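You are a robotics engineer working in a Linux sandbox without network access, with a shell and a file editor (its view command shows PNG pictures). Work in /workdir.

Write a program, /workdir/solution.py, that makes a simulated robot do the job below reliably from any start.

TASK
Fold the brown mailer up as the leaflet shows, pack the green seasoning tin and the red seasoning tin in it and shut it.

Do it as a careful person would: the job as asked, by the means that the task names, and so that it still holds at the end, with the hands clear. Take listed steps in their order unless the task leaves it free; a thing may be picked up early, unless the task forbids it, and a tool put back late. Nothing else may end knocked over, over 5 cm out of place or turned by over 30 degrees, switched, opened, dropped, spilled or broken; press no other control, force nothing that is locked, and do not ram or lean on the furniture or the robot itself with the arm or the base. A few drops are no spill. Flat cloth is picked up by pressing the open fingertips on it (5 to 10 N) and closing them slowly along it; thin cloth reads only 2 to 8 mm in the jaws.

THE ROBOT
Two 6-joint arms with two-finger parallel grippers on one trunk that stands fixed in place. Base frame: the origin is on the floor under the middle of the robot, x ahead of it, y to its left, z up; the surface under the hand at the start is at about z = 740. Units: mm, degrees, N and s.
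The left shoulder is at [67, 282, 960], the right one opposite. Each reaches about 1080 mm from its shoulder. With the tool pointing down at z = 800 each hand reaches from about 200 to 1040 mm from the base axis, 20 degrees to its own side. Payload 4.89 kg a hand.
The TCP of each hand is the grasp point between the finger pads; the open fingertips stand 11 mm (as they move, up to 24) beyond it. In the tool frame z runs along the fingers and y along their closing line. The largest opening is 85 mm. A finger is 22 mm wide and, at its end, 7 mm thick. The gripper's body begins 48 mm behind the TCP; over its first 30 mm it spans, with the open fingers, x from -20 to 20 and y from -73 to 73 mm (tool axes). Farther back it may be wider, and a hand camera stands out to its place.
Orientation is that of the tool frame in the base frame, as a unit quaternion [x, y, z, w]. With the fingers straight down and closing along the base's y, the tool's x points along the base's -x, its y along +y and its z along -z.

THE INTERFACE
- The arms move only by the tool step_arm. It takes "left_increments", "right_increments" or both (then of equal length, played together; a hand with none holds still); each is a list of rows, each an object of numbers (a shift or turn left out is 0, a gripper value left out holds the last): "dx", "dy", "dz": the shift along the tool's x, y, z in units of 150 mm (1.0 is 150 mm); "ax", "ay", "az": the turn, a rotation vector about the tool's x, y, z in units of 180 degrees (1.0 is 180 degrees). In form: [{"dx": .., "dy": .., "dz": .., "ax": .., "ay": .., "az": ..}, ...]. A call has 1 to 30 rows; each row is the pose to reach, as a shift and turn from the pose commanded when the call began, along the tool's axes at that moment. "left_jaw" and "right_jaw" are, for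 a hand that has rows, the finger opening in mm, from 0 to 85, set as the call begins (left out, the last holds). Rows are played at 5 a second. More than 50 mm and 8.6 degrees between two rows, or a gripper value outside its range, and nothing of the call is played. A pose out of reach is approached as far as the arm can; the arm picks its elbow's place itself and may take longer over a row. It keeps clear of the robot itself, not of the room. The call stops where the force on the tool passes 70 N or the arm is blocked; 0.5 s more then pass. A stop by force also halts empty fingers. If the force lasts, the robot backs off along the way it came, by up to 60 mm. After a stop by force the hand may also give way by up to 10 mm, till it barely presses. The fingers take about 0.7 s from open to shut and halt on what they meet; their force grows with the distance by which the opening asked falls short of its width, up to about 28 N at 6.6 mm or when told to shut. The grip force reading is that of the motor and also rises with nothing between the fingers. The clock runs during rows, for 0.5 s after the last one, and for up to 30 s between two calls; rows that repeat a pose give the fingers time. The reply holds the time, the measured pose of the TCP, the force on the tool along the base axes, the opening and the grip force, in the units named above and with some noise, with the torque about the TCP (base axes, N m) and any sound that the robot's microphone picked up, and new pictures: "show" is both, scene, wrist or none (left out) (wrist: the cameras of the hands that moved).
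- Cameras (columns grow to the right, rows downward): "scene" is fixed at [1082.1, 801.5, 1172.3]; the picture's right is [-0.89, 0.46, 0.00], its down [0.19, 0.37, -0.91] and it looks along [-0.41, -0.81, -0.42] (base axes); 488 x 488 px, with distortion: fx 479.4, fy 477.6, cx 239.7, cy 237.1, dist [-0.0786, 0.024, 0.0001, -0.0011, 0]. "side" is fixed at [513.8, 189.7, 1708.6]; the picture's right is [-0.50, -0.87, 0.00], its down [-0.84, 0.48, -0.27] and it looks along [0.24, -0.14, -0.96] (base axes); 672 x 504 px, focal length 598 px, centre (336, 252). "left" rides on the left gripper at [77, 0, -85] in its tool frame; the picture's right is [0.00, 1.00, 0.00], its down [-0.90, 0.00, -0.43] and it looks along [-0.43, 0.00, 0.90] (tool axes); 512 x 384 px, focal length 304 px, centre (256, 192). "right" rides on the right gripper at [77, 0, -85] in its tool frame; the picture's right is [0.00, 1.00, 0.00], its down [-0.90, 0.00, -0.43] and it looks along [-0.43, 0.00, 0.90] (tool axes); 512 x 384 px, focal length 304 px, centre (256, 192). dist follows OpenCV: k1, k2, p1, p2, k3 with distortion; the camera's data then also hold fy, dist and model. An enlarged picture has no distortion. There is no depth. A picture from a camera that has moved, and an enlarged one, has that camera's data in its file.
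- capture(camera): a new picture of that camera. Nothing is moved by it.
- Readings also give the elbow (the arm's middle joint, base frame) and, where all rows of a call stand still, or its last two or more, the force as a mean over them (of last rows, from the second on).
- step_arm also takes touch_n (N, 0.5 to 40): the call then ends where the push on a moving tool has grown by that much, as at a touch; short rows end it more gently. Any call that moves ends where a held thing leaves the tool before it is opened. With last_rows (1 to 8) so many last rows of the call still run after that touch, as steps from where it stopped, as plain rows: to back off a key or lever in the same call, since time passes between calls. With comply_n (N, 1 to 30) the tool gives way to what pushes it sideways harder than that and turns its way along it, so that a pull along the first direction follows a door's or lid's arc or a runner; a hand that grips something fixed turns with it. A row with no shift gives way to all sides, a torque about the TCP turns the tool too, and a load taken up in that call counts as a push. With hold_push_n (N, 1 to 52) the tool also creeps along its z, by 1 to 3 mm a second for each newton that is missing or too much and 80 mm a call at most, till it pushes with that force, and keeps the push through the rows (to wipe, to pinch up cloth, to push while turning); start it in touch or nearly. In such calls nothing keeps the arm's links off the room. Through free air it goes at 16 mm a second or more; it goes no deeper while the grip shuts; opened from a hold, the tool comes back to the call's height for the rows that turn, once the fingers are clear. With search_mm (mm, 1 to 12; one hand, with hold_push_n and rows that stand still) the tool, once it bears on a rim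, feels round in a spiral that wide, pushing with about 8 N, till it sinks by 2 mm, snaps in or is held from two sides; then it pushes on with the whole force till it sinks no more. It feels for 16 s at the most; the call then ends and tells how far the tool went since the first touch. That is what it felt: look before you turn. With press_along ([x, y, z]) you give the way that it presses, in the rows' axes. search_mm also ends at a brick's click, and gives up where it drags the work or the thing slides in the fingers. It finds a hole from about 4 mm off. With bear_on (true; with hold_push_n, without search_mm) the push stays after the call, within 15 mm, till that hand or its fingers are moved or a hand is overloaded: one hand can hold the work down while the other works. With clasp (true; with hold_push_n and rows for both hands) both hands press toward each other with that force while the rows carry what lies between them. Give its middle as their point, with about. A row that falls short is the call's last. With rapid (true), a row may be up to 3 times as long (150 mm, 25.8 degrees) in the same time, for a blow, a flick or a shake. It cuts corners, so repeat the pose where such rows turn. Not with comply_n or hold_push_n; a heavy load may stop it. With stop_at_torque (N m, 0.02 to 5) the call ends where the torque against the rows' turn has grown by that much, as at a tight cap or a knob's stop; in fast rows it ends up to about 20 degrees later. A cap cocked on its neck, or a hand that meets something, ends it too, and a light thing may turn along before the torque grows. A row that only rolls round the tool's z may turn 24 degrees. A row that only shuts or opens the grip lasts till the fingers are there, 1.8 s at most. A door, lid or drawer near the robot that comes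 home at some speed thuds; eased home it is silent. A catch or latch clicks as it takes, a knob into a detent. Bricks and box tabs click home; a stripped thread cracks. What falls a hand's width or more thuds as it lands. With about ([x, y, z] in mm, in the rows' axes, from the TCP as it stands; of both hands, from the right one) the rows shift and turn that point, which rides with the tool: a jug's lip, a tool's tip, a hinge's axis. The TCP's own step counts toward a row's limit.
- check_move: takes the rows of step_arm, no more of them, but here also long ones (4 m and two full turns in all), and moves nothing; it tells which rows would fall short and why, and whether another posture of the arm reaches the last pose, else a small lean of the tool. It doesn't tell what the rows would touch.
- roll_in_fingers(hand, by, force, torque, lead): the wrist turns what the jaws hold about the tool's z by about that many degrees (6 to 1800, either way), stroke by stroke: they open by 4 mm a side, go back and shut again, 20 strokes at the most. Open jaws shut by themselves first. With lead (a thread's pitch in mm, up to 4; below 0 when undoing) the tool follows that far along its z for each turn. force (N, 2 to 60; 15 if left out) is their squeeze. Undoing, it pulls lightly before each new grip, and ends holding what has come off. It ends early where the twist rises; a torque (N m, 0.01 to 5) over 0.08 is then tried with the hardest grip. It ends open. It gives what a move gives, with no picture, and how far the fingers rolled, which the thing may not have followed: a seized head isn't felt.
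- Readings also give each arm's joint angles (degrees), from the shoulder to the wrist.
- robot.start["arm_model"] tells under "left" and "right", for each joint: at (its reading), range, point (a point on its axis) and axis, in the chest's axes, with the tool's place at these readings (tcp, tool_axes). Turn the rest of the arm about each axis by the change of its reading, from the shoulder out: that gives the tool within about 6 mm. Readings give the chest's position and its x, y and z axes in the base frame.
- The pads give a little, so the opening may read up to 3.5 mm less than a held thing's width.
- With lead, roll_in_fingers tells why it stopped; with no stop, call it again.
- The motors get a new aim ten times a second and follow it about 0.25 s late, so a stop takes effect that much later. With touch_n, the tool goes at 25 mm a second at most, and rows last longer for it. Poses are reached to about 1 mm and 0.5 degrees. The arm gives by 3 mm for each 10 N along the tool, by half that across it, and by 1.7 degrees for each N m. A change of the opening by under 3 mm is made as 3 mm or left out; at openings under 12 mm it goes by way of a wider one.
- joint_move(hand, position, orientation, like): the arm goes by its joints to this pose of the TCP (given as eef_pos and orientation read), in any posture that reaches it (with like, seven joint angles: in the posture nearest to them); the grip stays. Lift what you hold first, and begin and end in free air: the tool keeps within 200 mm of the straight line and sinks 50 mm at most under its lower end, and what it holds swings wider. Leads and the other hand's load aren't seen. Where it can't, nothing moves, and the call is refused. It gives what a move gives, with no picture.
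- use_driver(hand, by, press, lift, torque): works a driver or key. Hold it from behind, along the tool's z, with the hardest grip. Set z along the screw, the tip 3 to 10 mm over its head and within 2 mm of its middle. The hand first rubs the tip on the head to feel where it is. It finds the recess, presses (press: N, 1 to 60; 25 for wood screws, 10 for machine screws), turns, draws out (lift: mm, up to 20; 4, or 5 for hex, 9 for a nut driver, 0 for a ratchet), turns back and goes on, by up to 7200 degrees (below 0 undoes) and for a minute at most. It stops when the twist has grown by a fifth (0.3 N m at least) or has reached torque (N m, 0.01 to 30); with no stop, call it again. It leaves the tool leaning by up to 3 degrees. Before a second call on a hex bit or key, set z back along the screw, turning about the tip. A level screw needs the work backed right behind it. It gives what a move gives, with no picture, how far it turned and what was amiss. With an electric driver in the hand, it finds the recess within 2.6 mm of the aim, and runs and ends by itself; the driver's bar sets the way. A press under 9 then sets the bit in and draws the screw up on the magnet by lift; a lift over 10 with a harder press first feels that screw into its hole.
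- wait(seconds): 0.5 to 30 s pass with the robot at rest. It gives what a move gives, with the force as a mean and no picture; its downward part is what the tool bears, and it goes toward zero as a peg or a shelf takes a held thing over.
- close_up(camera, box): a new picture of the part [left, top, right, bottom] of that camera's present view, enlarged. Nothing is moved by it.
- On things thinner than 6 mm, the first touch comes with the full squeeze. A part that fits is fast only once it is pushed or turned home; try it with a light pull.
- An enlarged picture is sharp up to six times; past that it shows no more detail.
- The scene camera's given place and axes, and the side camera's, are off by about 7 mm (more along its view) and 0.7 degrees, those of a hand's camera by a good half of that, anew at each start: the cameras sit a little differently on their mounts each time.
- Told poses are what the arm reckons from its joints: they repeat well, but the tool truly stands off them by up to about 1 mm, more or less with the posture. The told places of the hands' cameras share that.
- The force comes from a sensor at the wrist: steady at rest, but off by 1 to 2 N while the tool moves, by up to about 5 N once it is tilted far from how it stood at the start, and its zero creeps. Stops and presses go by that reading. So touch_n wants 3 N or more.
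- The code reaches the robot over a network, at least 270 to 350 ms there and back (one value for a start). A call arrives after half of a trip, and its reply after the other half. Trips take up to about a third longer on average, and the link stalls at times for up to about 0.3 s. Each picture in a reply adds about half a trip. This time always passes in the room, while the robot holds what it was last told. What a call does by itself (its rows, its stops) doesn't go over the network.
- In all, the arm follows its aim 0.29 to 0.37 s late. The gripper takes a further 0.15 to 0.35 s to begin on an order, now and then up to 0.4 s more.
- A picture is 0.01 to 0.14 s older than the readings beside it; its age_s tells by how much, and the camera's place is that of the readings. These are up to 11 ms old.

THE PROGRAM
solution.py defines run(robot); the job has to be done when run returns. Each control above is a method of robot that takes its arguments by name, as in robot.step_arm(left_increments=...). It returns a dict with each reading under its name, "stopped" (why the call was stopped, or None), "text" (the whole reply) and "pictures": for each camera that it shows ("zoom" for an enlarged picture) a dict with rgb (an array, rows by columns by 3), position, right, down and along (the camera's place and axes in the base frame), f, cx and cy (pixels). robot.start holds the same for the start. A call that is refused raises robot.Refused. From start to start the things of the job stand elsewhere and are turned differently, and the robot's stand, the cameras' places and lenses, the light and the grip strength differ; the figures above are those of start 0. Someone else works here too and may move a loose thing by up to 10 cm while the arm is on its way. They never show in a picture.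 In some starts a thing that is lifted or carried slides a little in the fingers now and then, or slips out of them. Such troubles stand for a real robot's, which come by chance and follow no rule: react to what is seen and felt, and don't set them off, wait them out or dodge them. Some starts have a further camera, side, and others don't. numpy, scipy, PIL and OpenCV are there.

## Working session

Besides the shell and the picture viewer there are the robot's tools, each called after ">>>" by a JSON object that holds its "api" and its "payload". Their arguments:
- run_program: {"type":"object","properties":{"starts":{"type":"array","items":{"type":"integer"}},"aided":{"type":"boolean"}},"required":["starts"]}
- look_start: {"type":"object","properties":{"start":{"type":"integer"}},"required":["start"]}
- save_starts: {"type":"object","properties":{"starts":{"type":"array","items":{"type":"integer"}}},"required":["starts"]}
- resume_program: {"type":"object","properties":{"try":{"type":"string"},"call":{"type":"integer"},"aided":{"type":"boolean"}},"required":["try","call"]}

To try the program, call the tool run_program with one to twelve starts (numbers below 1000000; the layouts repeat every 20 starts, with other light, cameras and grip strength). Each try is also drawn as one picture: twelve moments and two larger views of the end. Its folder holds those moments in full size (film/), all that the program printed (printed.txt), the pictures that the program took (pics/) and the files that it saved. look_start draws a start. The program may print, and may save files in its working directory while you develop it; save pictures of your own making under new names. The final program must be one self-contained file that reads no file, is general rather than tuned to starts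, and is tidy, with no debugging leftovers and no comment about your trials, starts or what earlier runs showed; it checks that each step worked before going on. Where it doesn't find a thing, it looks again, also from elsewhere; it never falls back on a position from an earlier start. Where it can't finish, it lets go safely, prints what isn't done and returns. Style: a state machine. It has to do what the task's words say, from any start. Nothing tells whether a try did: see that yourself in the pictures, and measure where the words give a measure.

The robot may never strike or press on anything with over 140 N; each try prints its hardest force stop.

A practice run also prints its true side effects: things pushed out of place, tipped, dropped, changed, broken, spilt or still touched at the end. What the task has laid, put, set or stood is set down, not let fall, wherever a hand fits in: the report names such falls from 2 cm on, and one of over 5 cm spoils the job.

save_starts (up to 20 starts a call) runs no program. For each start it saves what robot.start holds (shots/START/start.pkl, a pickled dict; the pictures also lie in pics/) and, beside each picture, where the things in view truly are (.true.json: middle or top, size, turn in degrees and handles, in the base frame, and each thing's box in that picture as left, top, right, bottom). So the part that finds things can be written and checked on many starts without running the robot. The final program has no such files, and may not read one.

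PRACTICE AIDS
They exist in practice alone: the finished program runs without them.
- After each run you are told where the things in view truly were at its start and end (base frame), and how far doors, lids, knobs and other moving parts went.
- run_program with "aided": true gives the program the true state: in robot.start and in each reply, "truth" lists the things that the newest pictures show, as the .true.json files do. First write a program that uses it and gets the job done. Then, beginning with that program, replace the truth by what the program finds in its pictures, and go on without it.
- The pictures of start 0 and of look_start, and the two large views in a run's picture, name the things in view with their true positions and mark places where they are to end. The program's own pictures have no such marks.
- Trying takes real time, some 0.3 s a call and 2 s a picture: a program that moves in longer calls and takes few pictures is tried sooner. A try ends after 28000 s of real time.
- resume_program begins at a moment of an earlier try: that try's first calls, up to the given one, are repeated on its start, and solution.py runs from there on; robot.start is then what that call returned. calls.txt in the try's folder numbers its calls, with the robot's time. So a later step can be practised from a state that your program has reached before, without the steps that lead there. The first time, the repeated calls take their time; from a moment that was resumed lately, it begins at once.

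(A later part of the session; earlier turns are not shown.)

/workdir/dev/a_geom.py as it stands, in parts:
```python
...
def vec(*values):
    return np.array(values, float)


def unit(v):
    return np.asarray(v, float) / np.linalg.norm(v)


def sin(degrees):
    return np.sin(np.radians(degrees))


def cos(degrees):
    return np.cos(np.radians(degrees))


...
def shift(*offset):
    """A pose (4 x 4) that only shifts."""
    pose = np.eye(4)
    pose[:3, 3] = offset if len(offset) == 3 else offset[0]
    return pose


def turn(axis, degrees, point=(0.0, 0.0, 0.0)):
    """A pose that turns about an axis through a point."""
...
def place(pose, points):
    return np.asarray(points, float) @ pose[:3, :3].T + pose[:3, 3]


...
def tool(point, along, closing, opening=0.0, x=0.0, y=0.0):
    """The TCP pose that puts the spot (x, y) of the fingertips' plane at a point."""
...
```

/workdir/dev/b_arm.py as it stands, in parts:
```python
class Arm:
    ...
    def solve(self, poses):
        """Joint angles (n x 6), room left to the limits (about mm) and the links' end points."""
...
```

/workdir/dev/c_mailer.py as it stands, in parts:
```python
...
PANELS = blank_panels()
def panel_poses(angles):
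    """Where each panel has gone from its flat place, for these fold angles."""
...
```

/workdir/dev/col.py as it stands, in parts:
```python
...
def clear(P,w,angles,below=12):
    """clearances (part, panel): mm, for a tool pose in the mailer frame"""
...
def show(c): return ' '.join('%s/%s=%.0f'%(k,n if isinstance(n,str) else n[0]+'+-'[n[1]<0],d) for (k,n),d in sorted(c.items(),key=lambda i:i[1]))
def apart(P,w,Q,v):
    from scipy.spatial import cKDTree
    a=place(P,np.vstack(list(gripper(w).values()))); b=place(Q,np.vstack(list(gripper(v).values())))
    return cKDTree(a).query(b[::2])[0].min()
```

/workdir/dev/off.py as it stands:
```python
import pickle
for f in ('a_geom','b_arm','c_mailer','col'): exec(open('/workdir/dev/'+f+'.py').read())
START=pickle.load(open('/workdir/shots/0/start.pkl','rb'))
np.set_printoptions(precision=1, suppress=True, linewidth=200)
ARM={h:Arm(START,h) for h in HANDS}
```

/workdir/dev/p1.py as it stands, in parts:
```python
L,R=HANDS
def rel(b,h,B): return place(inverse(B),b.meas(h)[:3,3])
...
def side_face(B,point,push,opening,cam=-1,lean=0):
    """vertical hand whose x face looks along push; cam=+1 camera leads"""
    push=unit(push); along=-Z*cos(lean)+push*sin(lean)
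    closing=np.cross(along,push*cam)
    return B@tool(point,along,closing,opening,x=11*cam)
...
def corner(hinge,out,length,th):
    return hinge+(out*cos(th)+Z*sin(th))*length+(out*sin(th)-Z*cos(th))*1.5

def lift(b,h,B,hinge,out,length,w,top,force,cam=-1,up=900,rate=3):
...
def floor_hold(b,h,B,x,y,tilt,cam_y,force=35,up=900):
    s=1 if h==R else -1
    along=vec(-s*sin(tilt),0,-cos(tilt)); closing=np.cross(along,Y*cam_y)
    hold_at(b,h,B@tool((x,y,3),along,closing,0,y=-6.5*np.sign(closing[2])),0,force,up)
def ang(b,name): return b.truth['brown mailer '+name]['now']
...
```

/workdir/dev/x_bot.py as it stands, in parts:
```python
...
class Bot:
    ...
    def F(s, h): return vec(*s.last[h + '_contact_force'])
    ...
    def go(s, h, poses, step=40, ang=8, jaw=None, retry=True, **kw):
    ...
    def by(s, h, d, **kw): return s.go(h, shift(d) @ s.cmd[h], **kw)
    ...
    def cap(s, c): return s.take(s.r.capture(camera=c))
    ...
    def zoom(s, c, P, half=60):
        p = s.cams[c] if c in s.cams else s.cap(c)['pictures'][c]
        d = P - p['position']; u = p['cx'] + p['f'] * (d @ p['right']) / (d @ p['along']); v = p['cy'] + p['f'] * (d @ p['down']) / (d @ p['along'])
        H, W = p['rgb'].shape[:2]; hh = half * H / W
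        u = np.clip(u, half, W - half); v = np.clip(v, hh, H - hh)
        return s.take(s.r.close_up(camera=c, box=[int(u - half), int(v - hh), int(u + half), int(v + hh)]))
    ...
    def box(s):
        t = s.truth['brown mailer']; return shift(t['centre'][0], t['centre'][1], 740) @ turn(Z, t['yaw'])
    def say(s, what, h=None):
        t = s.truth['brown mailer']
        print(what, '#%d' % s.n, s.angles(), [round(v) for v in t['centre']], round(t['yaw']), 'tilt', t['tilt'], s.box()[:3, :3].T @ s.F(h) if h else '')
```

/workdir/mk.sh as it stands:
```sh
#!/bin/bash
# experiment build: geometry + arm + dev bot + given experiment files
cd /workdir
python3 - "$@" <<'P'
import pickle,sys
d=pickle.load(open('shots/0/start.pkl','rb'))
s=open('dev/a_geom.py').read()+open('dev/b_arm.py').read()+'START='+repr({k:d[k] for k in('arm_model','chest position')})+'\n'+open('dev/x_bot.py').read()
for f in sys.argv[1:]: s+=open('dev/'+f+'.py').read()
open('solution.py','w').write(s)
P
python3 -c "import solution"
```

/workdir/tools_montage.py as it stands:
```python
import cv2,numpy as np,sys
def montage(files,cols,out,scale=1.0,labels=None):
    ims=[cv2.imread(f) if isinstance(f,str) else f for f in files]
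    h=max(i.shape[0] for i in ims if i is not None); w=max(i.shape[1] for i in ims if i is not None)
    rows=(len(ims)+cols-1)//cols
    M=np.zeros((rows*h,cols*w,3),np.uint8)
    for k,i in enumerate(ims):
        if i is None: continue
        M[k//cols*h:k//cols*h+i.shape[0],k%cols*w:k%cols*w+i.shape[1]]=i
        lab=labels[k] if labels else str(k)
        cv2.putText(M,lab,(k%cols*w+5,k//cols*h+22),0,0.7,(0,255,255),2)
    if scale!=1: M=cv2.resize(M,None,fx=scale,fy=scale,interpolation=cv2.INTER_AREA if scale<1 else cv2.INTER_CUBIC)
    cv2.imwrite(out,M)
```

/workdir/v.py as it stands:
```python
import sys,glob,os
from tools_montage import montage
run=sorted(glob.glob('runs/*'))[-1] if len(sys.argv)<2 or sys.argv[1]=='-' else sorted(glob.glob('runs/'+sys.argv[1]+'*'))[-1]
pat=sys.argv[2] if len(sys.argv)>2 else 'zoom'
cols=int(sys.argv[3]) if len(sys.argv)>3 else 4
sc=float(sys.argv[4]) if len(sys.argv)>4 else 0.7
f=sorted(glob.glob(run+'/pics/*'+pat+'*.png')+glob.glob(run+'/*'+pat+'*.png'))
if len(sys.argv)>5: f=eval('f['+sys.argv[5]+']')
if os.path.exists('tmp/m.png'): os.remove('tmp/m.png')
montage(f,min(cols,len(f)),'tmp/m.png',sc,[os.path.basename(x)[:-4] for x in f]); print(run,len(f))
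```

View /workdir/tmp/m.png

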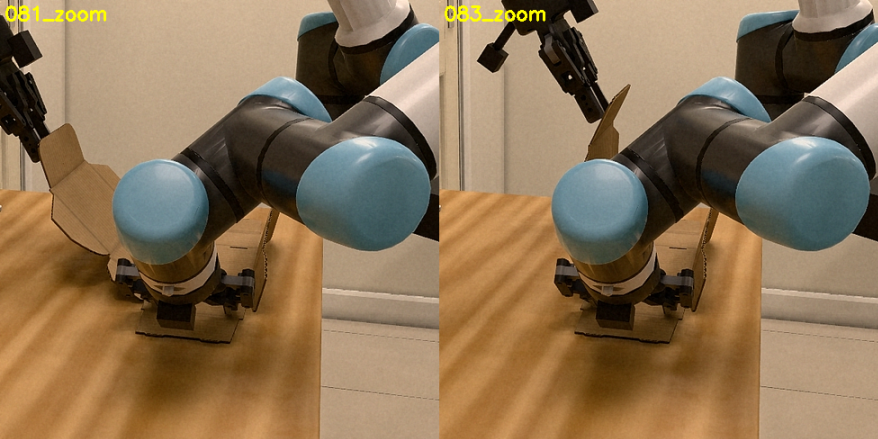

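```bash
cd /workdir && cat >> dev/p1.py <<'E'
def ear_pose(side,end,wall,phi,tilt,yaw,rho=33,r=28):
    name=(('front','back')[end>0]+' ear',side); A={'front':wall,'back':wall,name:phi}
    T=panel_poses(A)[name]
    n=-T[:3,2]; p=place(T,(side*(90+rho),end*(54+r),0))
    up=vec(side*cos(yaw)*sin(tilt),-end*sin(yaw)*sin(tilt),cos(tilt))
    P=tool(p,-up,np.cross(up,Z))
    c=np.array([(x,y,24.2) for x in (-11,11) for y in (-6.5,6.5)]+[(x,y,12) for x in (-11,11) for y in (-13,13)])
    return shift(n*-((place(P,c)-p)@n).min())@P,A
EAR=((-30,45,-15),(-15,45,-15),(0,45,-15),(30,45,0),(60,40,10),(90,35,30),(120,30,50),(150,25,70),(165,25,75))
def tr(b):
    A={}
    for n in PANELS:
        if n=='floor': continue
        full={'front':'front wall','back':'back wall','lid':'lid','tuck':'tuck flap'}.get(n) or ('left ','right ')[n[1]>0]+{'outer':'outer wall','top':'wall top','inner':'inner wall','wing':'lid wing'}.get(n[0],n[0])
        A[n]=b.truth.get('brown mailer '+full,{}).get('now',0)
    return A
E
sed -i "s#open('dev/b_arm.py').read()+#open('dev/b_arm.py').read()+open('dev/c_mailer.py').read()+#" mk.sh
cat > tmp/t1.py <<'E'
exec(open('/workdir/dev/off.py').read()); exec(open('/workdir/dev/p1.py').read())
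B=shift(523,-145,740)@turn(Z,-135)
for end in (1,-1):
  for phi,tilt,yaw in EAR:
    P,A=ear_pose(1,end,77,phi,tilt,yaw); A['lid']=4;A['tuck']=18; A.setdefault(('front ear',1),-13);A['front ear',-1]=-13;A.setdefault(('back ear',1),85)
    print(phi,place(P,(0,0,24.2)),show(clear(P,0,A)),ARM['right'].solve(B@P)[1],ARM['right'].solve(B@P)[0][0,5].round())
for t,r,lean in ((95,150,30),(100,110,30),(105,80,28),(108,55,22),(125,52,10),(146,52,0)):
    P=side_face(np.eye(4),corner(vec(-20,54,1.5),Y,r,t),-Y,34,-1,lean); print(t,show(clear(P,34,{'front':77,'back':t,'lid':3,'tuck':18})),ARM['right'].solve(B@P)[1], apart(P,34,tool((-152,0,3),(sin(55),0,-cos(55)),-Y,70,x=-11),70).round())
E
python3 tmp/t1.py
```

```text
-30 [109.4  91.8  21.5] finger/back ear+=-1 link/back ear+=11 [41.9] -86.0
-15 [117.3  85.3  23. ] finger/back ear+=-1 [37.8] -87.0
0 [123.   77.1  24.9] finger/back ear+=-0 [33.7] -88.0
30 [126.2  57.1  29.5] finger/back ear+=-0 [13.8] -64.0
60 [117.6  38.7  33.8] finger/back ear+=0 [13.5] -43.0
90 [102.6  28.1  36.2] finger/back ear+=0 [24.9] -11.0
120 [83.9 26.6 36.6] finger/back ear+=0 [45.9] 16.0
150 [67.1 34.6 34.7] finger/back ear+=0 [69.1] 40.0
165 [60.8 42.3 32.9] finger/back ear+=0 finger/back=7 [75.3] 46.0
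-30 [109.4 -91.8  21.5] finger/front ear+=-1 link/front ear+=11 [-29.3] -13.0
-15 [117.3 -85.3  23. ] finger/front ear+=-1 [-37.3] -16.0
0 [123.  -77.1  24.9] finger/front ear+=-0 [-42.9] -18.0
30 [126.2 -57.1  29.5] finger/front ear+=-0 [-39.2] -48.0
60 [117.6 -38.7  33.8] finger/front ear+=0 [6.3] -62.0
90 [102.6 -28.1  36.2] finger/front ear+=0 [35.1] -85.0
120 [ 83.9 -26.6  36.6] finger/front ear+=0 cam/wing+=0 link/back ear+=8 [64.5] -101.0
150 [ 67.1 -34.6  34.7] cam/wing+=-1 cam/lid=-1 body/tuck=-1 finger/front ear+=0 [87.6] -115.0
165 [ 60.8 -42.3  32.9] cam/wing+=-1 cam/lid=-1 body/tuck=-1 finger/front ear+=0 finger/front=7 [92.7] -118.0
95 finger/lid=5 [95.5] 124.0
100 finger/lid=2 [96.5] 108.0
105 finger/lid=1 finger/back=12 [99.6] 99.0
108 finger/back=0 finger/lid=5 [106.9] 96.0
125 finger/back=-0 finger/lid=7 [124.1] 88.0
146 finger/back=0 finger/lid=8 [128.6] 90.0
```

```bash
cd /workdir && cat >> dev/p1.py <<'E'
def ear_at(side,end,wall,phi,up,cam,rho=33,r=28):
    name=(('front','back')[end>0]+' ear',side); T=panel_poses({'front':wall,'back':wall,name:phi})[name]
    n=-T[:3,2]; p=place(T,(side*(90+rho),end*(54+r),0))
    P=tool(p,-up,np.cross(-up,cam))
    c=np.array([(x,y,24.2) for x in (-11,11) for y in (-6.5,6.5)]+[(x,y,z) for x in (-11,11) for y in (-13,13) for z in (12,-8)])
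    return shift(n*-((place(P,c)-p)@n).min())@P
E
cat > dev/e18.py <<'E'
def run(robot):
    b=Bot(robot); b.cap('side'); B=b.box()
    at=lambda t,r,lean: side_face(B,corner(vec(-20,54,1.5),Y,r,t),-Y,34,-1,lean)
    b.go(R,[at(*a) for a in ((97,150,30),(102,110,30),(106,80,28),(108,55,22),(125,52,10),(140,52,3),(150,52,0),(150,52,0),(150,52,0))],step=12,ang=4); b.say('over',R)
    b.go(R,[at(*a) for a in ((140,52,3),(125,52,10),(108,52,22),(90,52,35),(70,52,45),(55,55,45))],step=8,ang=4); b.say('off',R)
    w=ang(b,'back wall'); B=b.box()
    way=[B@ear_pose(1,1,w,*a)[0] for a in EAR]
    b.go(R,[shift(B[:3,:3]@vec(60,30,40))@way[0],way[0]],jaw=0)
    b.go(R,way[1:]+way[-1:],step=10,ang=6); b.say('ear',R)
    b.go(R,way[-2:3:-1],step=10,ang=6); b.by(R,B[:3,:3]@vec(20,0,70)); b.say('ear off',R)
    up=vec(0,-sin(15),cos(15)); way=[B@ear_at(1,-1,77,phi,up,X) for phi in (-35,-15,0,30,60,90,120,145,165)]
    b.go(R,[shift(0,0,70)@way[0],way[0]])
    b.go(R,way[1:]+way[-1:],step=10); b.say('ear',R)
    b.go(R,way[-2:4:-1],step=10); b.by(R,Z*70); b.say('ear off',R)
    b.zoom('side',B[:3,3]+Z*30,100)
E
./mk.sh p1 e18
```

```text
(no output)
```

>>> {"api": "resume_program", "payload": {"try": "025_start11", "call": 59, "aided": true}}

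```text
start 11: the program ran to its end; ended at 190 s after 12 calls; force stops 0; side effects: tin board was pushed out of place; gift box left side is still touched; picture: runs/026_start11/film.png
truly, at the start (base frame, mm): brown mailer middle [760.0, 51.0, 741.0], turned -156.0 degrees; seasoning tin middle [537.0, -138.0, 756.0], turned -166.0 degrees; brown mailer inside top [762.0, 47.0, 743.0], turned -156.0 degrees; seasoning tin middle [562.0, -235.0, 756.0], turned -166.0 degrees; brown mailer front wall middle [726.0, 129.0, 741.0], turned to 0.0 degrees (shut 90.0, open 0.0); prep board middle [550.0, -187.0, 743.0], turned -166.0 degrees; brown mailer left front ear middle [831.0, 173.0, 741.0], turned to -0.0 degrees (shut 90.0, open 0.0); brown mailer right front ear middle [622.0, 83.0, 741.0], turned to -0.0 degrees (shut 90.0, open 0.0); brown mailer left outer wall middle [875.0, 101.0, 741.0], turned to -0.0 degrees (shut 90.0, open 0.0); brown mailer right lid wing middle [731.0, -147.0, 741.0], turned to 0.0 degrees (shut 90.0, open 0.0); brown mailer right outer wall middle [645.0, 1.0, 741.0], turned to -0.0 degrees (shut 90.0, open 0.0); brown mailer left wall top middle [907.0, 115.0, 741.0], turned to 0.0 degrees (shut 90.0, open 0.0); brown mailer right wall top middle [613.0, -13.0, 741.0], turned to 0.0 degrees (shut 90.0, open 0.0); brown mailer right back ear middle [689.0, -72.0, 741.0], turned to 0.0 degrees (shut 90.0, open 0.0); brown mailer left inner wall middle [938.0, 128.0, 741.0], turned to 0.0 degrees (shut 90.0, open 0.0); brown mailer right inner wall middle [582.0, -27.0, 741.0], turned to 0.0 degrees (shut 90.0, open 0.0)
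truly, at the end (base frame, mm): brown mailer middle [533.0, -126.0, 742.0], turned -140.0 degrees; seasoning tin middle [693.0, -543.0, 756.0], turned -165.0 degrees; brown mailer inside top [536.0, -130.0, 743.0], turned -140.0 degrees; seasoning tin middle [718.0, -640.0, 756.0], turned -165.0 degrees; brown mailer left wall top middle [656.0, -23.0, 741.0], turned to 0.8 degrees (shut 90.0, open 0.0); brown mailer left outer wall middle [629.0, -46.0, 741.0], turned to -0.0 degrees (shut 90.0, open 0.0); brown mailer left inner wall middle [682.0, -1.0, 742.0], turned to -0.0 degrees (shut 90.0, open 0.0); brown mailer left front ear middle [577.0, -3.0, 770.0], turned to -13.4 degrees (shut 90.0, open 0.0); brown mailer left back ear middle [665.0, -106.0, 768.0], turned to -1.3 degrees (shut 90.0, open 0.0); brown mailer right front ear middle [431.0, -161.0, 776.0], turned to 64.2 degrees (shut 90.0, open 0.0); brown mailer right back ear middle [493.0, -223.0, 779.0], turned to 81.6 degrees (shut 90.0, open 0.0); brown mailer right lid wing middle [514.0, -266.0, 849.0], turned to 0.1 degrees (shut 90.0, open 0.0); brown mailer right outer wall middle [438.0, -207.0, 742.0], turned to -0.1 degrees (shut 90.0, open 0.0); brown mailer right wall top middle [411.0, -229.0, 742.0], turned to 0.1 degrees (shut 90.0, open 0.0); brown mailer left lid wing middle [675.0, -131.0, 849.0], turned to 0.1 degrees (shut 90.0, open 0.0); brown mailer right inner wall middle [385.0, -251.0, 742.0], turned to -0.0 degrees (shut 90.0, open 0.0)
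truly, parts that move: brown mailer front wall turns from 90 (shut) to 0 (open) degrees: 0 at the start, 0 to 92.9 on the way, 77.2 at the end; brown mailer left front ear turns from 90 (shut) to 0 (open) degrees: -0 at the start, -13.4 to -0 on the way, -13.4 at the end; brown mailer right front ear turns from 90 (shut) to 0 (open) degrees: -0 at the start, -13.4 to 116.1 on the way, 64.2 at the end; brown mailer left outer wall turns from 90 (shut) to 0 (open) degrees: -0 at the start, -0.1 to 2.4 on the way, -0 at the end; brown mailer right lid wing turns from 90 (shut) to 0 (open) degrees: 0 at the start, 0 to 0.1 on the way, 0.1 at the end; brown mailer right outer wall turns from 90 (shut) to 0 (open) degrees: -0 at the start, -1.9 to -0 on the way, -0.1 at the end; brown mailer left wall top turns from 90 (shut) to 0 (open) degrees: 0 at the start, 0 to 0.8 on the way, 0.8 at the end; brown mailer right wall top turns from 90 (shut) to 0 (open) degrees: 0 at the start, 0 to 0.1 on the way, 0.1 at the end
over #2 bawa=142 frwa=76 Lbaea=-11 Lfrea=-13 li=19 Rbaea=-9 tufl=19 [523, -145, 741] -135 tilt 0 [ 0.6 10.3 11.7]
off #3 bawa=74 frwa=76 Lfrea=-13 li=17 tufl=19 [523, -145, 742] -135 tilt 0 [-1.6  1.6  1.1]
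ear #5 bawa=62 frwa=76 Lfrea=-13 li=17 Rbaea=155 Rfrea=-13 [523, -145, 741] -135 tilt 0 [ 1.3 -1.1  0.4]
?? room right -1.0 [-19.8   4.2 160.9 190.9  58.3 -47.4]
!! 7 right ["right hand out of reach, approached as far as the arm can: row 1 (row 1: the arm would meet the robot's body; short by 18.0 mm and 0.0 degrees)"]
ear off #7 Lfrea=-13 Rbaea=82 Rfrea=-13 [523, -145, 742] -135 tilt 0 [ 0.8  0.4 -0.9]
ear #9 frwa=93 Lfrea=-13 Louwa=2 Rbaea=82 Rfrea=116 Rouwa=-2 [534, -127, 745] -140 tilt 2 [26.1 -6.9  8.6]
ear off #11 Lfrea=-13 Rbaea=82 Rfrea=64 [533, -126, 742] -140 tilt 0 [ 0.3 -0.4 -0.9]
```

```bash
cd /workdir && python3 - <<'E'
from PIL import Image
import glob
r=sorted(glob.glob('runs/*'))[-1]
print(glob.glob(r+'/film/*'),glob.glob(r+'/pics/*'))
a=Image.open(sorted(glob.glob(r+'/pics/*zoom.png'))[-1]); print(a.size, Image.open(r+'/film.png').size)
E
tail -14 runs/026_start11/calls.txt | tr '\n' ';'; python3 v.py - zoom 1 1
```

```text
['runs/026_start11/film/10_185s.png', 'runs/026_start11/film/07_152s.png', 'runs/026_start11/film/05_133s.png', 'runs/026_start11/film/01_103s.png', 'runs/026_start11/film/06_141s.png', 'runs/026_start11/film/09_172s.png', 'runs/026_start11/film/04_125s.png', 'runs/026_start11/film/03_117s.png', 'runs/026_start11/film/00_96s.png', 'runs/026_start11/film/08_163s.png', 'runs/026_start11/film/02_110s.png', 'runs/026_start11/film/11_190s.png'] ['runs/026_start11/pics/085_side.png', 'runs/026_start11/pics/099_zoom.png', 'runs/026_start11/pics/099_zoom.json', 'runs/026_start11/pics/085_side.json']
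(672, 504) (1280, 1000)
58 148.4 s close_up;59 152.4 s step_arm;60 152.7 s capture;61 158.4 s step_arm;62 162.7 s step_arm;63 166.1 s step_arm;64 171.9 s step_arm;65 175.7 s step_arm;66 176.8 s step_arm;67 179.4 s step_arm;68 184.6 s step_arm;69 187.4 s step_arm;70 188.8 s step_arm;71 189.2 s close_up;runs/026_start11 1
```

View /workdir/tmp/m.png

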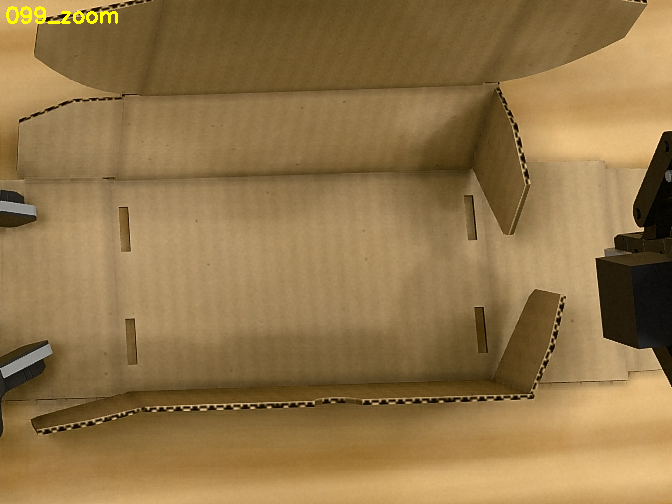

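```bash
cd /workdir && cat > dev/e19.py <<'E'
def run(robot):
    b=Bot(robot); b.cap('side'); B=b.box()
    up=vec(0,-sin(15),cos(15)); b.say('start',R); print(rel(b,R,B))
    for phi in (-15,0,30,60,80,90,100,110,120,130):
        b.go(R,[B@ear_at(1,-1,77,phi,up,X)]*2,step=10); b.cap('side'); b.say('ear %d'%phi,R)
        if phi in (100,120): b.zoom('side',B[:3,3]+Z*30+B[:3,0]*70,60)
E
./mk.sh p1 e19
```

```text
(no output)
```

>>> {"api": "resume_program", "payload": {"try": "026_start11", "call": 67, "aided": true}}

```text
start 11: the program ran to its end; ended at 202 s after 23 calls; force stops 0; side effects: tin board was pushed out of place; gift box right front ear is still touched; gift box left side is still touched; gift box front is still touched; picture: runs/027_start11/film.png
truly, at the start (base frame, mm): brown mailer middle [760.0, 51.0, 741.0], turned -156.0 degrees; seasoning tin middle [537.0, -138.0, 756.0], turned -166.0 degrees; brown mailer inside top [762.0, 47.0, 743.0], turned -156.0 degrees; seasoning tin middle [562.0, -235.0, 756.0], turned -166.0 degrees; brown mailer front wall middle [726.0, 129.0, 741.0], turned to 0.0 degrees (shut 90.0, open 0.0); prep board middle [550.0, -187.0, 743.0], turned -166.0 degrees; brown mailer left front ear middle [831.0, 173.0, 741.0], turned to -0.0 degrees (shut 90.0, open 0.0); brown mailer right front ear middle [622.0, 83.0, 741.0], turned to -0.0 degrees (shut 90.0, open 0.0); brown mailer left outer wall middle [875.0, 101.0, 741.0], turned to -0.0 degrees (shut 90.0, open 0.0); brown mailer right lid wing middle [731.0, -147.0, 741.0], turned to 0.0 degrees (shut 90.0, open 0.0); brown mailer right outer wall middle [645.0, 1.0, 741.0], turned to -0.0 degrees (shut 90.0, open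 0.0); brown mailer left wall top middle [907.0, 115.0, 741.0], turned to 0.0 degrees (shut 90.0, open 0.0); brown mailer right wall top middle [613.0, -13.0, 741.0], turned to 0.0 degrees (shut 90.0, open 0.0); brown mailer right back ear middle [689.0, -72.0, 741.0], turned to 0.0 degrees (shut 90.0, open 0.0); brown mailer left inner wall middle [938.0, 128.0, 741.0], turned to 0.0 degrees (shut 90.0, open 0.0); brown mailer right inner wall middle [582.0, -27.0, 741.0], turned to 0.0 degrees (shut 90.0, open 0.0)
truly, at the end (base frame, mm): brown mailer middle [526.0, -141.0, 746.0], turned -136.0 degrees; seasoning tin middle [693.0, -543.0, 756.0], turned -165.0 degrees; brown mailer inside top [529.0, -144.0, 748.0], turned -136.0 degrees; seasoning tin middle [718.0, -640.0, 756.0], turned -165.0 degrees; brown mailer left wall top middle [640.0, -29.0, 741.0], turned to 0.9 degrees (shut 90.0, open 0.0); brown mailer right front ear middle [449.0, -174.0, 779.0], turned to 114.7 degrees (shut 90.0, open 0.0); brown mailer left outer wall middle [615.0, -54.0, 742.0], turned to 2.5 degrees (shut 90.0, open 0.0); brown mailer left inner wall middle [665.0, -5.0, 742.0], turned to -0.0 degrees (shut 90.0, open 0.0); brown mailer right outer wall middle [437.0, -229.0, 751.0], turned to -2.0 degrees (shut 90.0, open 0.0); brown mailer left front ear middle [567.0, -20.0, 771.0], turned to -13.4 degrees (shut 90.0, open 0.0); brown mailer right back ear middle [494.0, -239.0, 788.0], turned to 81.6 degrees (shut 90.0, open 0.0); brown mailer left back ear middle [656.0, -110.0, 767.0], turned to -1.3 degrees (shut 90.0, open 0.0); brown mailer right wall top middle [412.0, -253.0, 752.0], turned to 0.1 degrees (shut 90.0, open 0.0); brown mailer front wall middle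 [491.0, -103.0, 777.0], turned to 92.8 degrees (shut 90.0, open 0.0); brown mailer right inner wall middle [388.0, -277.0, 752.0], turned to -0.0 degrees (shut 90.0, open 0.0); brown mailer right lid wing middle [521.0, -278.0, 858.0], turned to 0.1 degrees (shut 90.0, open 0.0)
truly, parts that move: brown mailer front wall turns from 90 (shut) to 0 (open) degrees: 0 at the start, 0 to 97 on the way, 92.8 at the end; brown mailer left front ear turns from 90 (shut) to 0 (open) degrees: -0 at the start, -13.4 to -0 on the way, -13.4 at the end; brown mailer right front ear turns from 90 (shut) to 0 (open) degrees: -0 at the start, -13.4 to 114.7 on the way, 114.7 at the end; brown mailer left outer wall turns from 90 (shut) to 0 (open) degrees: -0 at the start, -0.1 to 2.5 on the way, 2.5 at the end; brown mailer right lid wing turns from 90 (shut) to 0 (open) degrees: 0 at the start, 0 to 0.1 on the way, 0.1 at the end; brown mailer right outer wall turns from 90 (shut) to 0 (open) degrees: -0 at the start, -2.3 to -0 on the way, -2 at the end; brown mailer left wall top turns from 90 (shut) to 0 (open) degrees: 0 at the start, 0 to 0.9 on the way, 0.9 at the end; brown mailer right wall top turns from 90 (shut) to 0 (open) degrees: 0 at the start, 0 to 0.1 on the way, 0.1 at the end
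start #1 frwa=76 Lfrea=-13 Rbaea=82 Rfrea=-13 [523, -145, 742] -135 tilt 0 [ 0.3 -0.3  0.2]
[107.3 -99.6  44. ]
ear -15 #3 frwa=76 Lfrea=-13 Rbaea=82 Rfrea=-13 [523, -145, 742] -135 tilt 0 [ 0.3 -0.8  0.6]
ear 0 #5 frwa=78 Lfrea=-13 Rbaea=82 [523, -145, 742] -135 tilt 0 [ 0.4 -1.4  0.1]
ear 30 #7 frwa=88 Lfrea=-13 Rbaea=82 Rfrea=14 [523, -145, 742] -135 tilt 0 [ 0.1 -1.2  0.1]
ear 60 #9 frwa=97 Lfrea=-13 Louwa=2 Rbaea=82 Rfrea=35 Rouwa=-2 [524, -145, 745] -135 tilt 2 [ 1.7 -3.   0. ]
ear 80 #11 frwa=93 Lfrea=-13 Louwa=2 Rbaea=82 Rfrea=69 Rouwa=-2 [524, -145, 745] -135 tilt 2 [ 1.7 -1.7 -0.4]
ear 90 #13 frwa=92 Lfrea=-13 Louwa=2 Rbaea=82 Rfrea=86 Rouwa=-2 [524, -145, 745] -135 tilt 2 [ 1.8 -1.6 -0.2]
ear 100 #15 frwa=91 Lfrea=-13 Louwa=2 Rbaea=82 Rfrea=95 Rouwa=-2 [524, -145, 745] -135 tilt 2 [ 2.3 -1.4 -0.2]
ear 110 #18 frwa=91 Lfrea=-13 Louwa=2 Rbaea=82 Rfrea=109 Rouwa=-2 [524, -145, 746] -135 tilt 2 [ 3.5 -0.9 -0.2]
ear 120 #20 frwa=92 Lfrea=-13 Louwa=2 Rbaea=82 Rfrea=114 Rouwa=-2 [524, -144, 746] -135 tilt 3 [12.8 -2.2  2.7]
ear 130 #23 frwa=93 Lfrea=-13 Louwa=2 Rbaea=82 Rfrea=115 Rouwa=-2 [526, -141, 746] -136 tilt 3 [18.8 -3.8  4.5]
```

```bash
cd /workdir && python3 v.py - zoom 2 0.9
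```

```text
runs/027_start11 2
```

View /workdir/tmp/m.png

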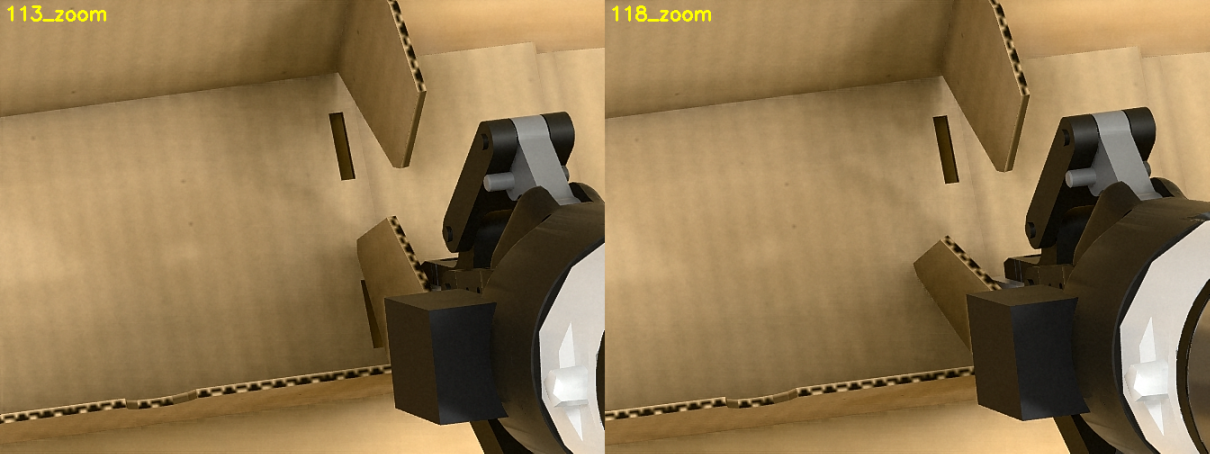

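```bash
cd /workdir
cat >> dev/p1.py <<'E'
def ears_way(side,end,wall):
    if end>0: return [ear_pose(side,1,wall,*a)[0] for a in EAR]
    out=[]
    for phi,tilt,fw in ((-35,12,15),(-15,12,15),(0,12,15),(30,14,10),(60,16,3),(90,18,0),(120,20,-3),(145,22,-6),(168,22,-8)):
        out.append(ear_at(side,-1,wall,phi,unit(vec(side*sin(tilt),-sin(fw),1)),side*X,rho=32,r=24))
    return out
E
cat > dev/e20.py <<'E'
def run(robot):
    b=Bot(robot); b.cap('side'); B=b.box()
    way=[B@P for P in ears_way(1,-1,77)]
    b.go(R,[shift(0,0,70)@way[0],way[0]])
    b.go(R,way[1:]+way[-1:],step=10); b.cap('side'); b.say('ear',R)
    b.go(R,way[-2:4:-1],step=10); b.by(R,Z*70); b.cap('side'); b.say('ear off',R)
    b.by(L,Z*110); floor_hold(b,L,B,-45,0,38,-1,up=800); B=b.box()
    lift(b,R,B,vec(160,0,1.5),X,63.5,0,48,12,cam=-1,up=850); b.cap('side'); b.say('rest')
E
./mk.sh p1 e20
cat > tmp/t1.py <<'E'
exec(open('/workdir/dev/off.py').read()); exec(open('/workdir/dev/p1.py').read())
B=shift(523,-145,740)@turn(Z,-135)
A={'front':77,'back':74,'lid':17,'tuck':18,('back ear',1):82}
for P,phi in zip(ears_way(1,-1,77),(-35,-15,0,30,60,90,120,145,168)):
    A['front ear',1]=phi; print(phi,show(clear(P,0,A)),ARM['right'].solve(B@P)[1])
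along=vec(sin(38),0,-cos(38)); closing=np.cross(along,-Y); P=tool((-45,0,3),along,closing,0,y=-6.5*np.sign(closing[2])); print(show(clear(P,0,A,20)),ARM['left'].solve(B@P)[1])
for cam in (-1,1): print(ARM['right'].solve(B@side_face(np.eye(4),(224,0,0),-X,0,cam))[:2])
E
python3 tmp/t1.py
```

```text
-35 finger/front ear+=0 link/front ear+=6 [46.8]
-15 finger/front ear+=0 link/front ear+=7 [41.8]
0 finger/front ear+=-0 link/front ear+=6 [39.5]
30 finger/front ear+=-0 link/front ear+=10 [35.]
60 finger/front ear+=-0 [37.6]
90 finger/front ear+=0 [43.8]
120 finger/front ear+=0 [48.9]
145 finger/front ear+=0 [52.5]
168 finger/front ear+=-0 finger/front=5 link/front=5 link/front ear+=7 [55.6]
finger/floor=0 finger/table=3 cam/front ear-=15 box/wing-=17 box/lid=17 [99.6]
(array([[ -4.9,   9.1, 153.2, 162.2,  90. , -49.9]]), array([27.]))
(array([[ -4.9,   9.1, 153.2, 162.2,  90. , 130.1]]), array([27.]))
```

>>> {"api": "resume_program", "payload": {"try": "026_start11", "call": 66, "aided": true}}

```text
start 11: the program ran to its end; ended at 222 s after 19 calls; force stops 1, the hardest at 70 N; side effects: tin board was pushed out of place; gift box is still touched; picture: runs/028_start11/film.png
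truly, at the start (base frame, mm): brown mailer middle [760.0, 51.0, 741.0], turned -156.0 degrees; seasoning tin middle [537.0, -138.0, 756.0], turned -166.0 degrees; brown mailer inside top [762.0, 47.0, 743.0], turned -156.0 degrees; seasoning tin middle [562.0, -235.0, 756.0], turned -166.0 degrees; brown mailer front wall middle [726.0, 129.0, 741.0], turned to 0.0 degrees (shut 90.0, open 0.0); prep board middle [550.0, -187.0, 743.0], turned -166.0 degrees; brown mailer left front ear middle [831.0, 173.0, 741.0], turned to -0.0 degrees (shut 90.0, open 0.0); brown mailer right front ear middle [622.0, 83.0, 741.0], turned to -0.0 degrees (shut 90.0, open 0.0); brown mailer left outer wall middle [875.0, 101.0, 741.0], turned to -0.0 degrees (shut 90.0, open 0.0); brown mailer right lid wing middle [731.0, -147.0, 741.0], turned to 0.0 degrees (shut 90.0, open 0.0); brown mailer right outer wall middle [645.0, 1.0, 741.0], turned to -0.0 degrees (shut 90.0, open 0.0); brown mailer left wall top middle [907.0, 115.0, 741.0], turned to 0.0 degrees (shut 90.0, open 0.0); brown mailer right wall top middle [613.0, -13.0, 741.0], turned to 0.0 degrees (shut 90.0, open 0.0); brown mailer right back ear middle [689.0, -72.0, 741.0], turned to 0.0 degrees (shut 90.0, open 0.0); brown mailer left inner wall middle [938.0, 128.0, 741.0], turned to 0.0 degrees (shut 90.0, open 0.0); brown mailer right inner wall middle [582.0, -27.0, 741.0], turned to 0.0 degrees (shut 90.0, open 0.0)
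truly, at the end (base frame, mm): brown mailer middle [533.0, -139.0, 741.0], turned -135.0 degrees; seasoning tin middle [693.0, -543.0, 756.0], turned -165.0 degrees; brown mailer inside top [535.0, -142.0, 743.0], turned -135.0 degrees; seasoning tin middle [718.0, -640.0, 756.0], turned -165.0 degrees; brown mailer front wall middle [485.0, -92.0, 770.0], turned to 66.7 degrees (shut 90.0, open 0.0); brown mailer right inner wall middle [396.0, -277.0, 743.0], turned to 1.2 degrees (shut 90.0, open 0.0); brown mailer back wall middle [582.0, -187.0, 769.0], turned to 61.9 degrees (shut 90.0, open 0.0); brown mailer left outer wall middle [621.0, -50.0, 742.0], turned to 0.0 degrees (shut 90.0, open 0.0); brown mailer left front ear middle [562.0, -8.0, 767.0], turned to -13.3 degrees (shut 90.0, open 0.0); brown mailer left back ear middle [661.0, -106.0, 768.0], turned to -1.4 degrees (shut 90.0, open 0.0); brown mailer right wall top middle [420.0, -252.0, 742.0], turned to 1.1 degrees (shut 90.0, open 0.0); brown mailer left wall top middle [645.0, -25.0, 742.0], turned to 0.6 degrees (shut 90.0, open 0.0); brown mailer lid middle [599.0, -205.0, 849.0], turned to 17.1 degrees (shut 90.0, open 0.0); brown mailer left lid wing middle [673.0, -130.0, 849.0], turned to 0.1 degrees (shut 90.0, open 0.0); brown mailer right front ear middle [437.0, -173.0, 779.0], turned to 85.9 degrees (shut 90.0, open 0.0); brown mailer right outer wall middle [445.0, -228.0, 742.0], turned to 0.3 degrees (shut 90.0, open 0.0)
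truly, parts that move: brown mailer front wall turns from 90 (shut) to 0 (open) degrees: 0 at the start, 0 to 77 on the way, 66.7 at the end; brown mailer left front ear turns from 90 (shut) to 0 (open) degrees: -0 at the start, -13.4 to -0 on the way, -13.3 at the end; brown mailer right front ear turns from 90 (shut) to 0 (open) degrees: -0 at the start, -13.4 to 160.6 on the way, 85.9 at the end; brown mailer left outer wall turns from 90 (shut) to 0 (open) degrees: -0 at the start, -0.1 to -0 on the way, 0 at the end; brown mailer right lid wing turns from 90 (shut) to 0 (open) degrees: 0 at the start, 0 to 0.1 on the way, 0.1 at the end; brown mailer right outer wall turns from 90 (shut) to 0 (open) degrees: -0 at the start, -0 to 0.3 on the way, 0.3 at the end; brown mailer left wall top turns from 90 (shut) to 0 (open) degrees: 0 at the start, 0 to 0.6 on the way, 0.6 at the end; brown mailer right wall top turns from 90 (shut) to 0 (open) degrees: 0 at the start, 0 to 1.1 on the way, 1.1 at the end
ear #4 bawa=62 frwa=67 Lfrea=-13 Rbaea=82 Rfrea=161 [525, -146, 742] -134 tilt 0 [0.8 2.  0.1]
ear off #7 frwa=67 Lfrea=-13 Rbaea=82 Rfrea=86 [525, -146, 742] -134 tilt 0 [ 0.7  0.6 -0.7]
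!! 8 left ['stopped in row 3 (left hand): the held thing left the tool; the commanded pose is now the measured one']
held #12 bawa=62 frwa=67 Lfrea=-13 Rbaea=82 Rfrea=86 [525, -146, 741] -134 tilt 0 [ 4.9 -9.8 35.8]
!! 14 right ['stops so far: 1, the hardest at 70 N', 'stopped in row 7 (right hand): the force on the tool passed its limit at 70 N (the readings are from after the stop); the commanded pose is now the measured one']
!! 15 right ['stops so far: 1, the hardest at 70 N']
!! 16 right ['stops so far: 1, the hardest at 70 N']
in #16 bawa=62 frwa=67 Lfrea=-13 li=17 Rfrea=86 [530, -141, 741] -135 tilt 0 [ 2.8  0.1 -0.1]
!! 17 right ['stops so far: 1, the hardest at 70 N']
up #17 bawa=62 frwa=67 Lfrea=-13 Rbaea=82 Rfrea=86 [533, -139, 741] -135 tilt 0 [-0.6  0.2 -0.2]
!! 18 right ['stops so far: 1, the hardest at 70 N']
off #18 bawa=62 frwa=67 Lfrea=-13 li=17 Rfrea=86 [533, -139, 741] -135 tilt 0 
rest #19 bawa=62 frwa=67 Lfrea=-13 li=17 Rfrea=86 [533, -139, 741] -135 tilt 0
```

```bash
cd /workdir && tail -14 runs/028_start11/calls.txt | tr '\n' ';'; ls runs/028_start11/film
```

```text
72 188.6 s step_arm;73 189.0 s capture;74 190.5 s step_arm;75 191.7 s step_arm;76 198.4 s step_arm;77 200.8 s step_arm;78 203.4 s step_arm;79 206.2 s step_arm;80 208.3 s step_arm;81 210.6 s step_arm;82 213.0 s step_arm;83 217.6 s step_arm;84 221.0 s step_arm;85 221.3 s capture;00_148s.png
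01_158s.png
02_158s.png
03_172s.png
04_172s.png
05_184s.png
06_184s.png
07_198s.png
08_198s.png
09_211s.png
10_211s.png
11_222s.png
```

View /workdir/runs/028_start11/film.png

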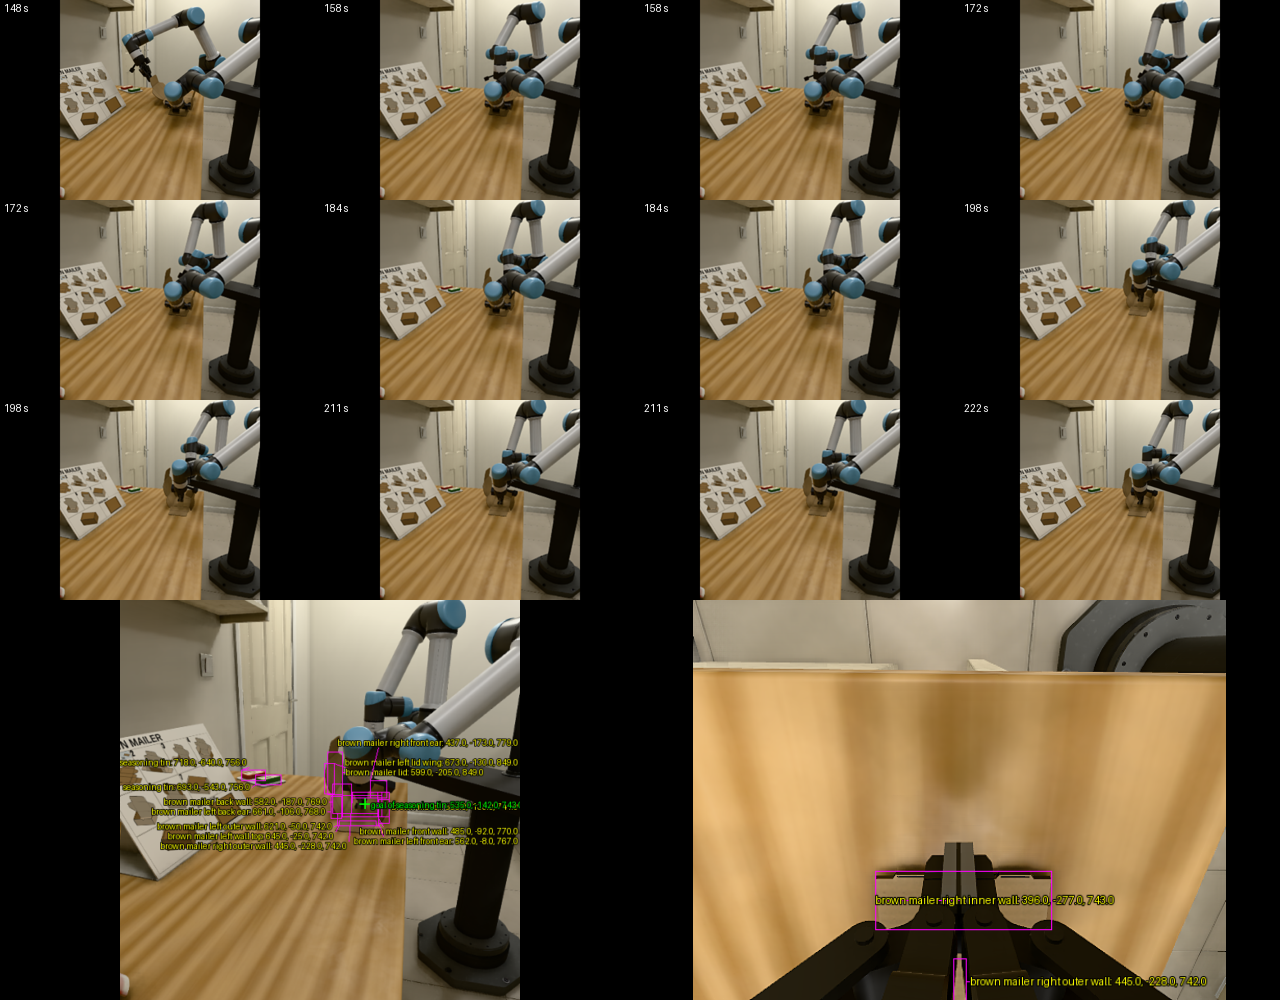

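```bash
cd /workdir && cat > dev/e21.py <<'E'
def run(robot):
    b=Bot(robot); b.cap('side'); B=b.box()
    print(rel(b,R,B),b.F(R),b.last['right_joint angles'],b.last['right_grip_width'])
    for k in range(8):
        r=b.by(R,-Z*2.5,touch_n=3.5); print(rel(b,R,B),b.F(R),b.F(L),r['stopped'])
        if r['stopped']: break
E
./mk.sh p1 e21
```

```text
(no output)
```

>>> {"api": "resume_program", "payload": {"try": "028_start11", "call": 79, "aided": true}}

```text
start 11: the program ran to its end; ended at 213 s after 6 calls; force stops 0; side effects: tin board was pushed out of place; gift box is still touched; picture: runs/029_start11/film.png
truly, at the start (base frame, mm): brown mailer middle [760.0, 51.0, 741.0], turned -156.0 degrees; seasoning tin middle [537.0, -138.0, 756.0], turned -166.0 degrees; brown mailer inside top [762.0, 47.0, 743.0], turned -156.0 degrees; seasoning tin middle [562.0, -235.0, 756.0], turned -166.0 degrees; brown mailer front wall middle [726.0, 129.0, 741.0], turned to 0.0 degrees (shut 90.0, open 0.0); prep board middle [550.0, -187.0, 743.0], turned -166.0 degrees; brown mailer left front ear middle [831.0, 173.0, 741.0], turned to -0.0 degrees (shut 90.0, open 0.0); brown mailer right front ear middle [622.0, 83.0, 741.0], turned to -0.0 degrees (shut 90.0, open 0.0); brown mailer left outer wall middle [875.0, 101.0, 741.0], turned to -0.0 degrees (shut 90.0, open 0.0); brown mailer right lid wing middle [731.0, -147.0, 741.0], turned to 0.0 degrees (shut 90.0, open 0.0); brown mailer right outer wall middle [645.0, 1.0, 741.0], turned to -0.0 degrees (shut 90.0, open 0.0); brown mailer left wall top middle [907.0, 115.0, 741.0], turned to 0.0 degrees (shut 90.0, open 0.0); brown mailer right wall top middle [613.0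, -13.0, 741.0], turned to 0.0 degrees (shut 90.0, open 0.0); brown mailer right back ear middle [689.0, -72.0, 741.0], turned to 0.0 degrees (shut 90.0, open 0.0); brown mailer left inner wall middle [938.0, 128.0, 741.0], turned to 0.0 degrees (shut 90.0, open 0.0); brown mailer right inner wall middle [582.0, -27.0, 741.0], turned to 0.0 degrees (shut 90.0, open 0.0)
truly, at the end (base frame, mm): brown mailer middle [525.0, -146.0, 741.0], turned -135.0 degrees; seasoning tin middle [693.0, -543.0, 756.0], turned -165.0 degrees; brown mailer inside top [528.0, -149.0, 743.0], turned -135.0 degrees; seasoning tin middle [718.0, -640.0, 756.0], turned -165.0 degrees; brown mailer right inner wall middle [389.0, -284.0, 742.0], turned to -0.0 degrees (shut 90.0, open 0.0); brown mailer left outer wall middle [613.0, -57.0, 741.0], turned to 0.0 degrees (shut 90.0, open 0.0); brown mailer front wall middle [478.0, -99.0, 770.0], turned to 66.7 degrees (shut 90.0, open 0.0); brown mailer right wall top middle [413.0, -260.0, 742.0], turned to 0.1 degrees (shut 90.0, open 0.0); brown mailer back wall middle [574.0, -194.0, 769.0], turned to 61.8 degrees (shut 90.0, open 0.0); brown mailer left front ear middle [554.0, -15.0, 767.0], turned to -13.3 degrees (shut 90.0, open 0.0); brown mailer left back ear middle [654.0, -113.0, 768.0], turned to -1.4 degrees (shut 90.0, open 0.0); brown mailer left wall top middle [637.0, -32.0, 742.0], turned to 0.6 degrees (shut 90.0, open 0.0); brown mailer right outer wall middle [437.0, -235.0, 741.0], turned to -0.0 degrees (shut 90.0, open 0.0); brown mailer left lid wing middle [666.0, -137.0, 849.0], turned to 0.1 degrees (shut 90.0, open 0.0); brown mailer lid middle [592.0, -212.0, 849.0], turned to 17.1 degrees (shut 90.0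, open 0.0); brown mailer left inner wall middle [661.0, -7.0, 742.0], turned to -0.0 degrees (shut 90.0, open 0.0)
truly, parts that move: brown mailer front wall turns from 90 (shut) to 0 (open) degrees: 0 at the start, 0 to 75.6 on the way, 66.7 at the end; brown mailer left front ear turns from 90 (shut) to 0 (open) degrees: -0 at the start, -13.4 to -0 on the way, -13.3 at the end; brown mailer right front ear turns from 90 (shut) to 0 (open) degrees: -0 at the start, -13.4 to 160.6 on the way, 86 at the end; brown mailer left outer wall turns from 90 (shut) to 0 (open) degrees: -0 at the start, -0.1 to -0 on the way, 0 at the end; brown mailer right lid wing turns from 90 (shut) to 0 (open) degrees: 0 at the start, 0 to 0.1 on the way, 0.1 at the end; brown mailer right outer wall turns from 90 (shut) to 0 (open) degrees: -0 at the start, -0 to -0 on the way, -0 at the end; brown mailer left wall top turns from 90 (shut) to 0 (open) degrees: 0 at the start, 0 to 0.6 on the way, 0.6 at the end; brown mailer right wall top turns from 90 (shut) to 0 (open) degrees: 0 at the start, 0 to 0.1 on the way, 0.1 at the end
[241.7   4.7  36. ] [-0.2  0.2  0.3] [-6.9, 5.6, 0.0, 153.0, 158.5, 89.9, -53.1] 0.0
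[242.2   4.9  33.9] [ 0.2 -0.1  0.3] [-10.2   3.   35.7] None
[241.2   4.9  30.9] [ 0.1 -0.2  0.1] [-10.1   3.4  36.1] None
[241.3   5.2  29.1] [0.4 0.3 0.3] [-10.1   3.1  35.6] None
[241.8   5.2  26.3] [0.7 0.1 0.9] [-9.8  3.  35.8] None
[242.1   5.1  23.7] [ 0.3 -0.4  0.5] [-9.3  2.7 34.9] stopped in row 1 (right hand): the force on the tool changed by as much as was asked; the commanded pose now lies on the row's line, as far along as the tool got
```

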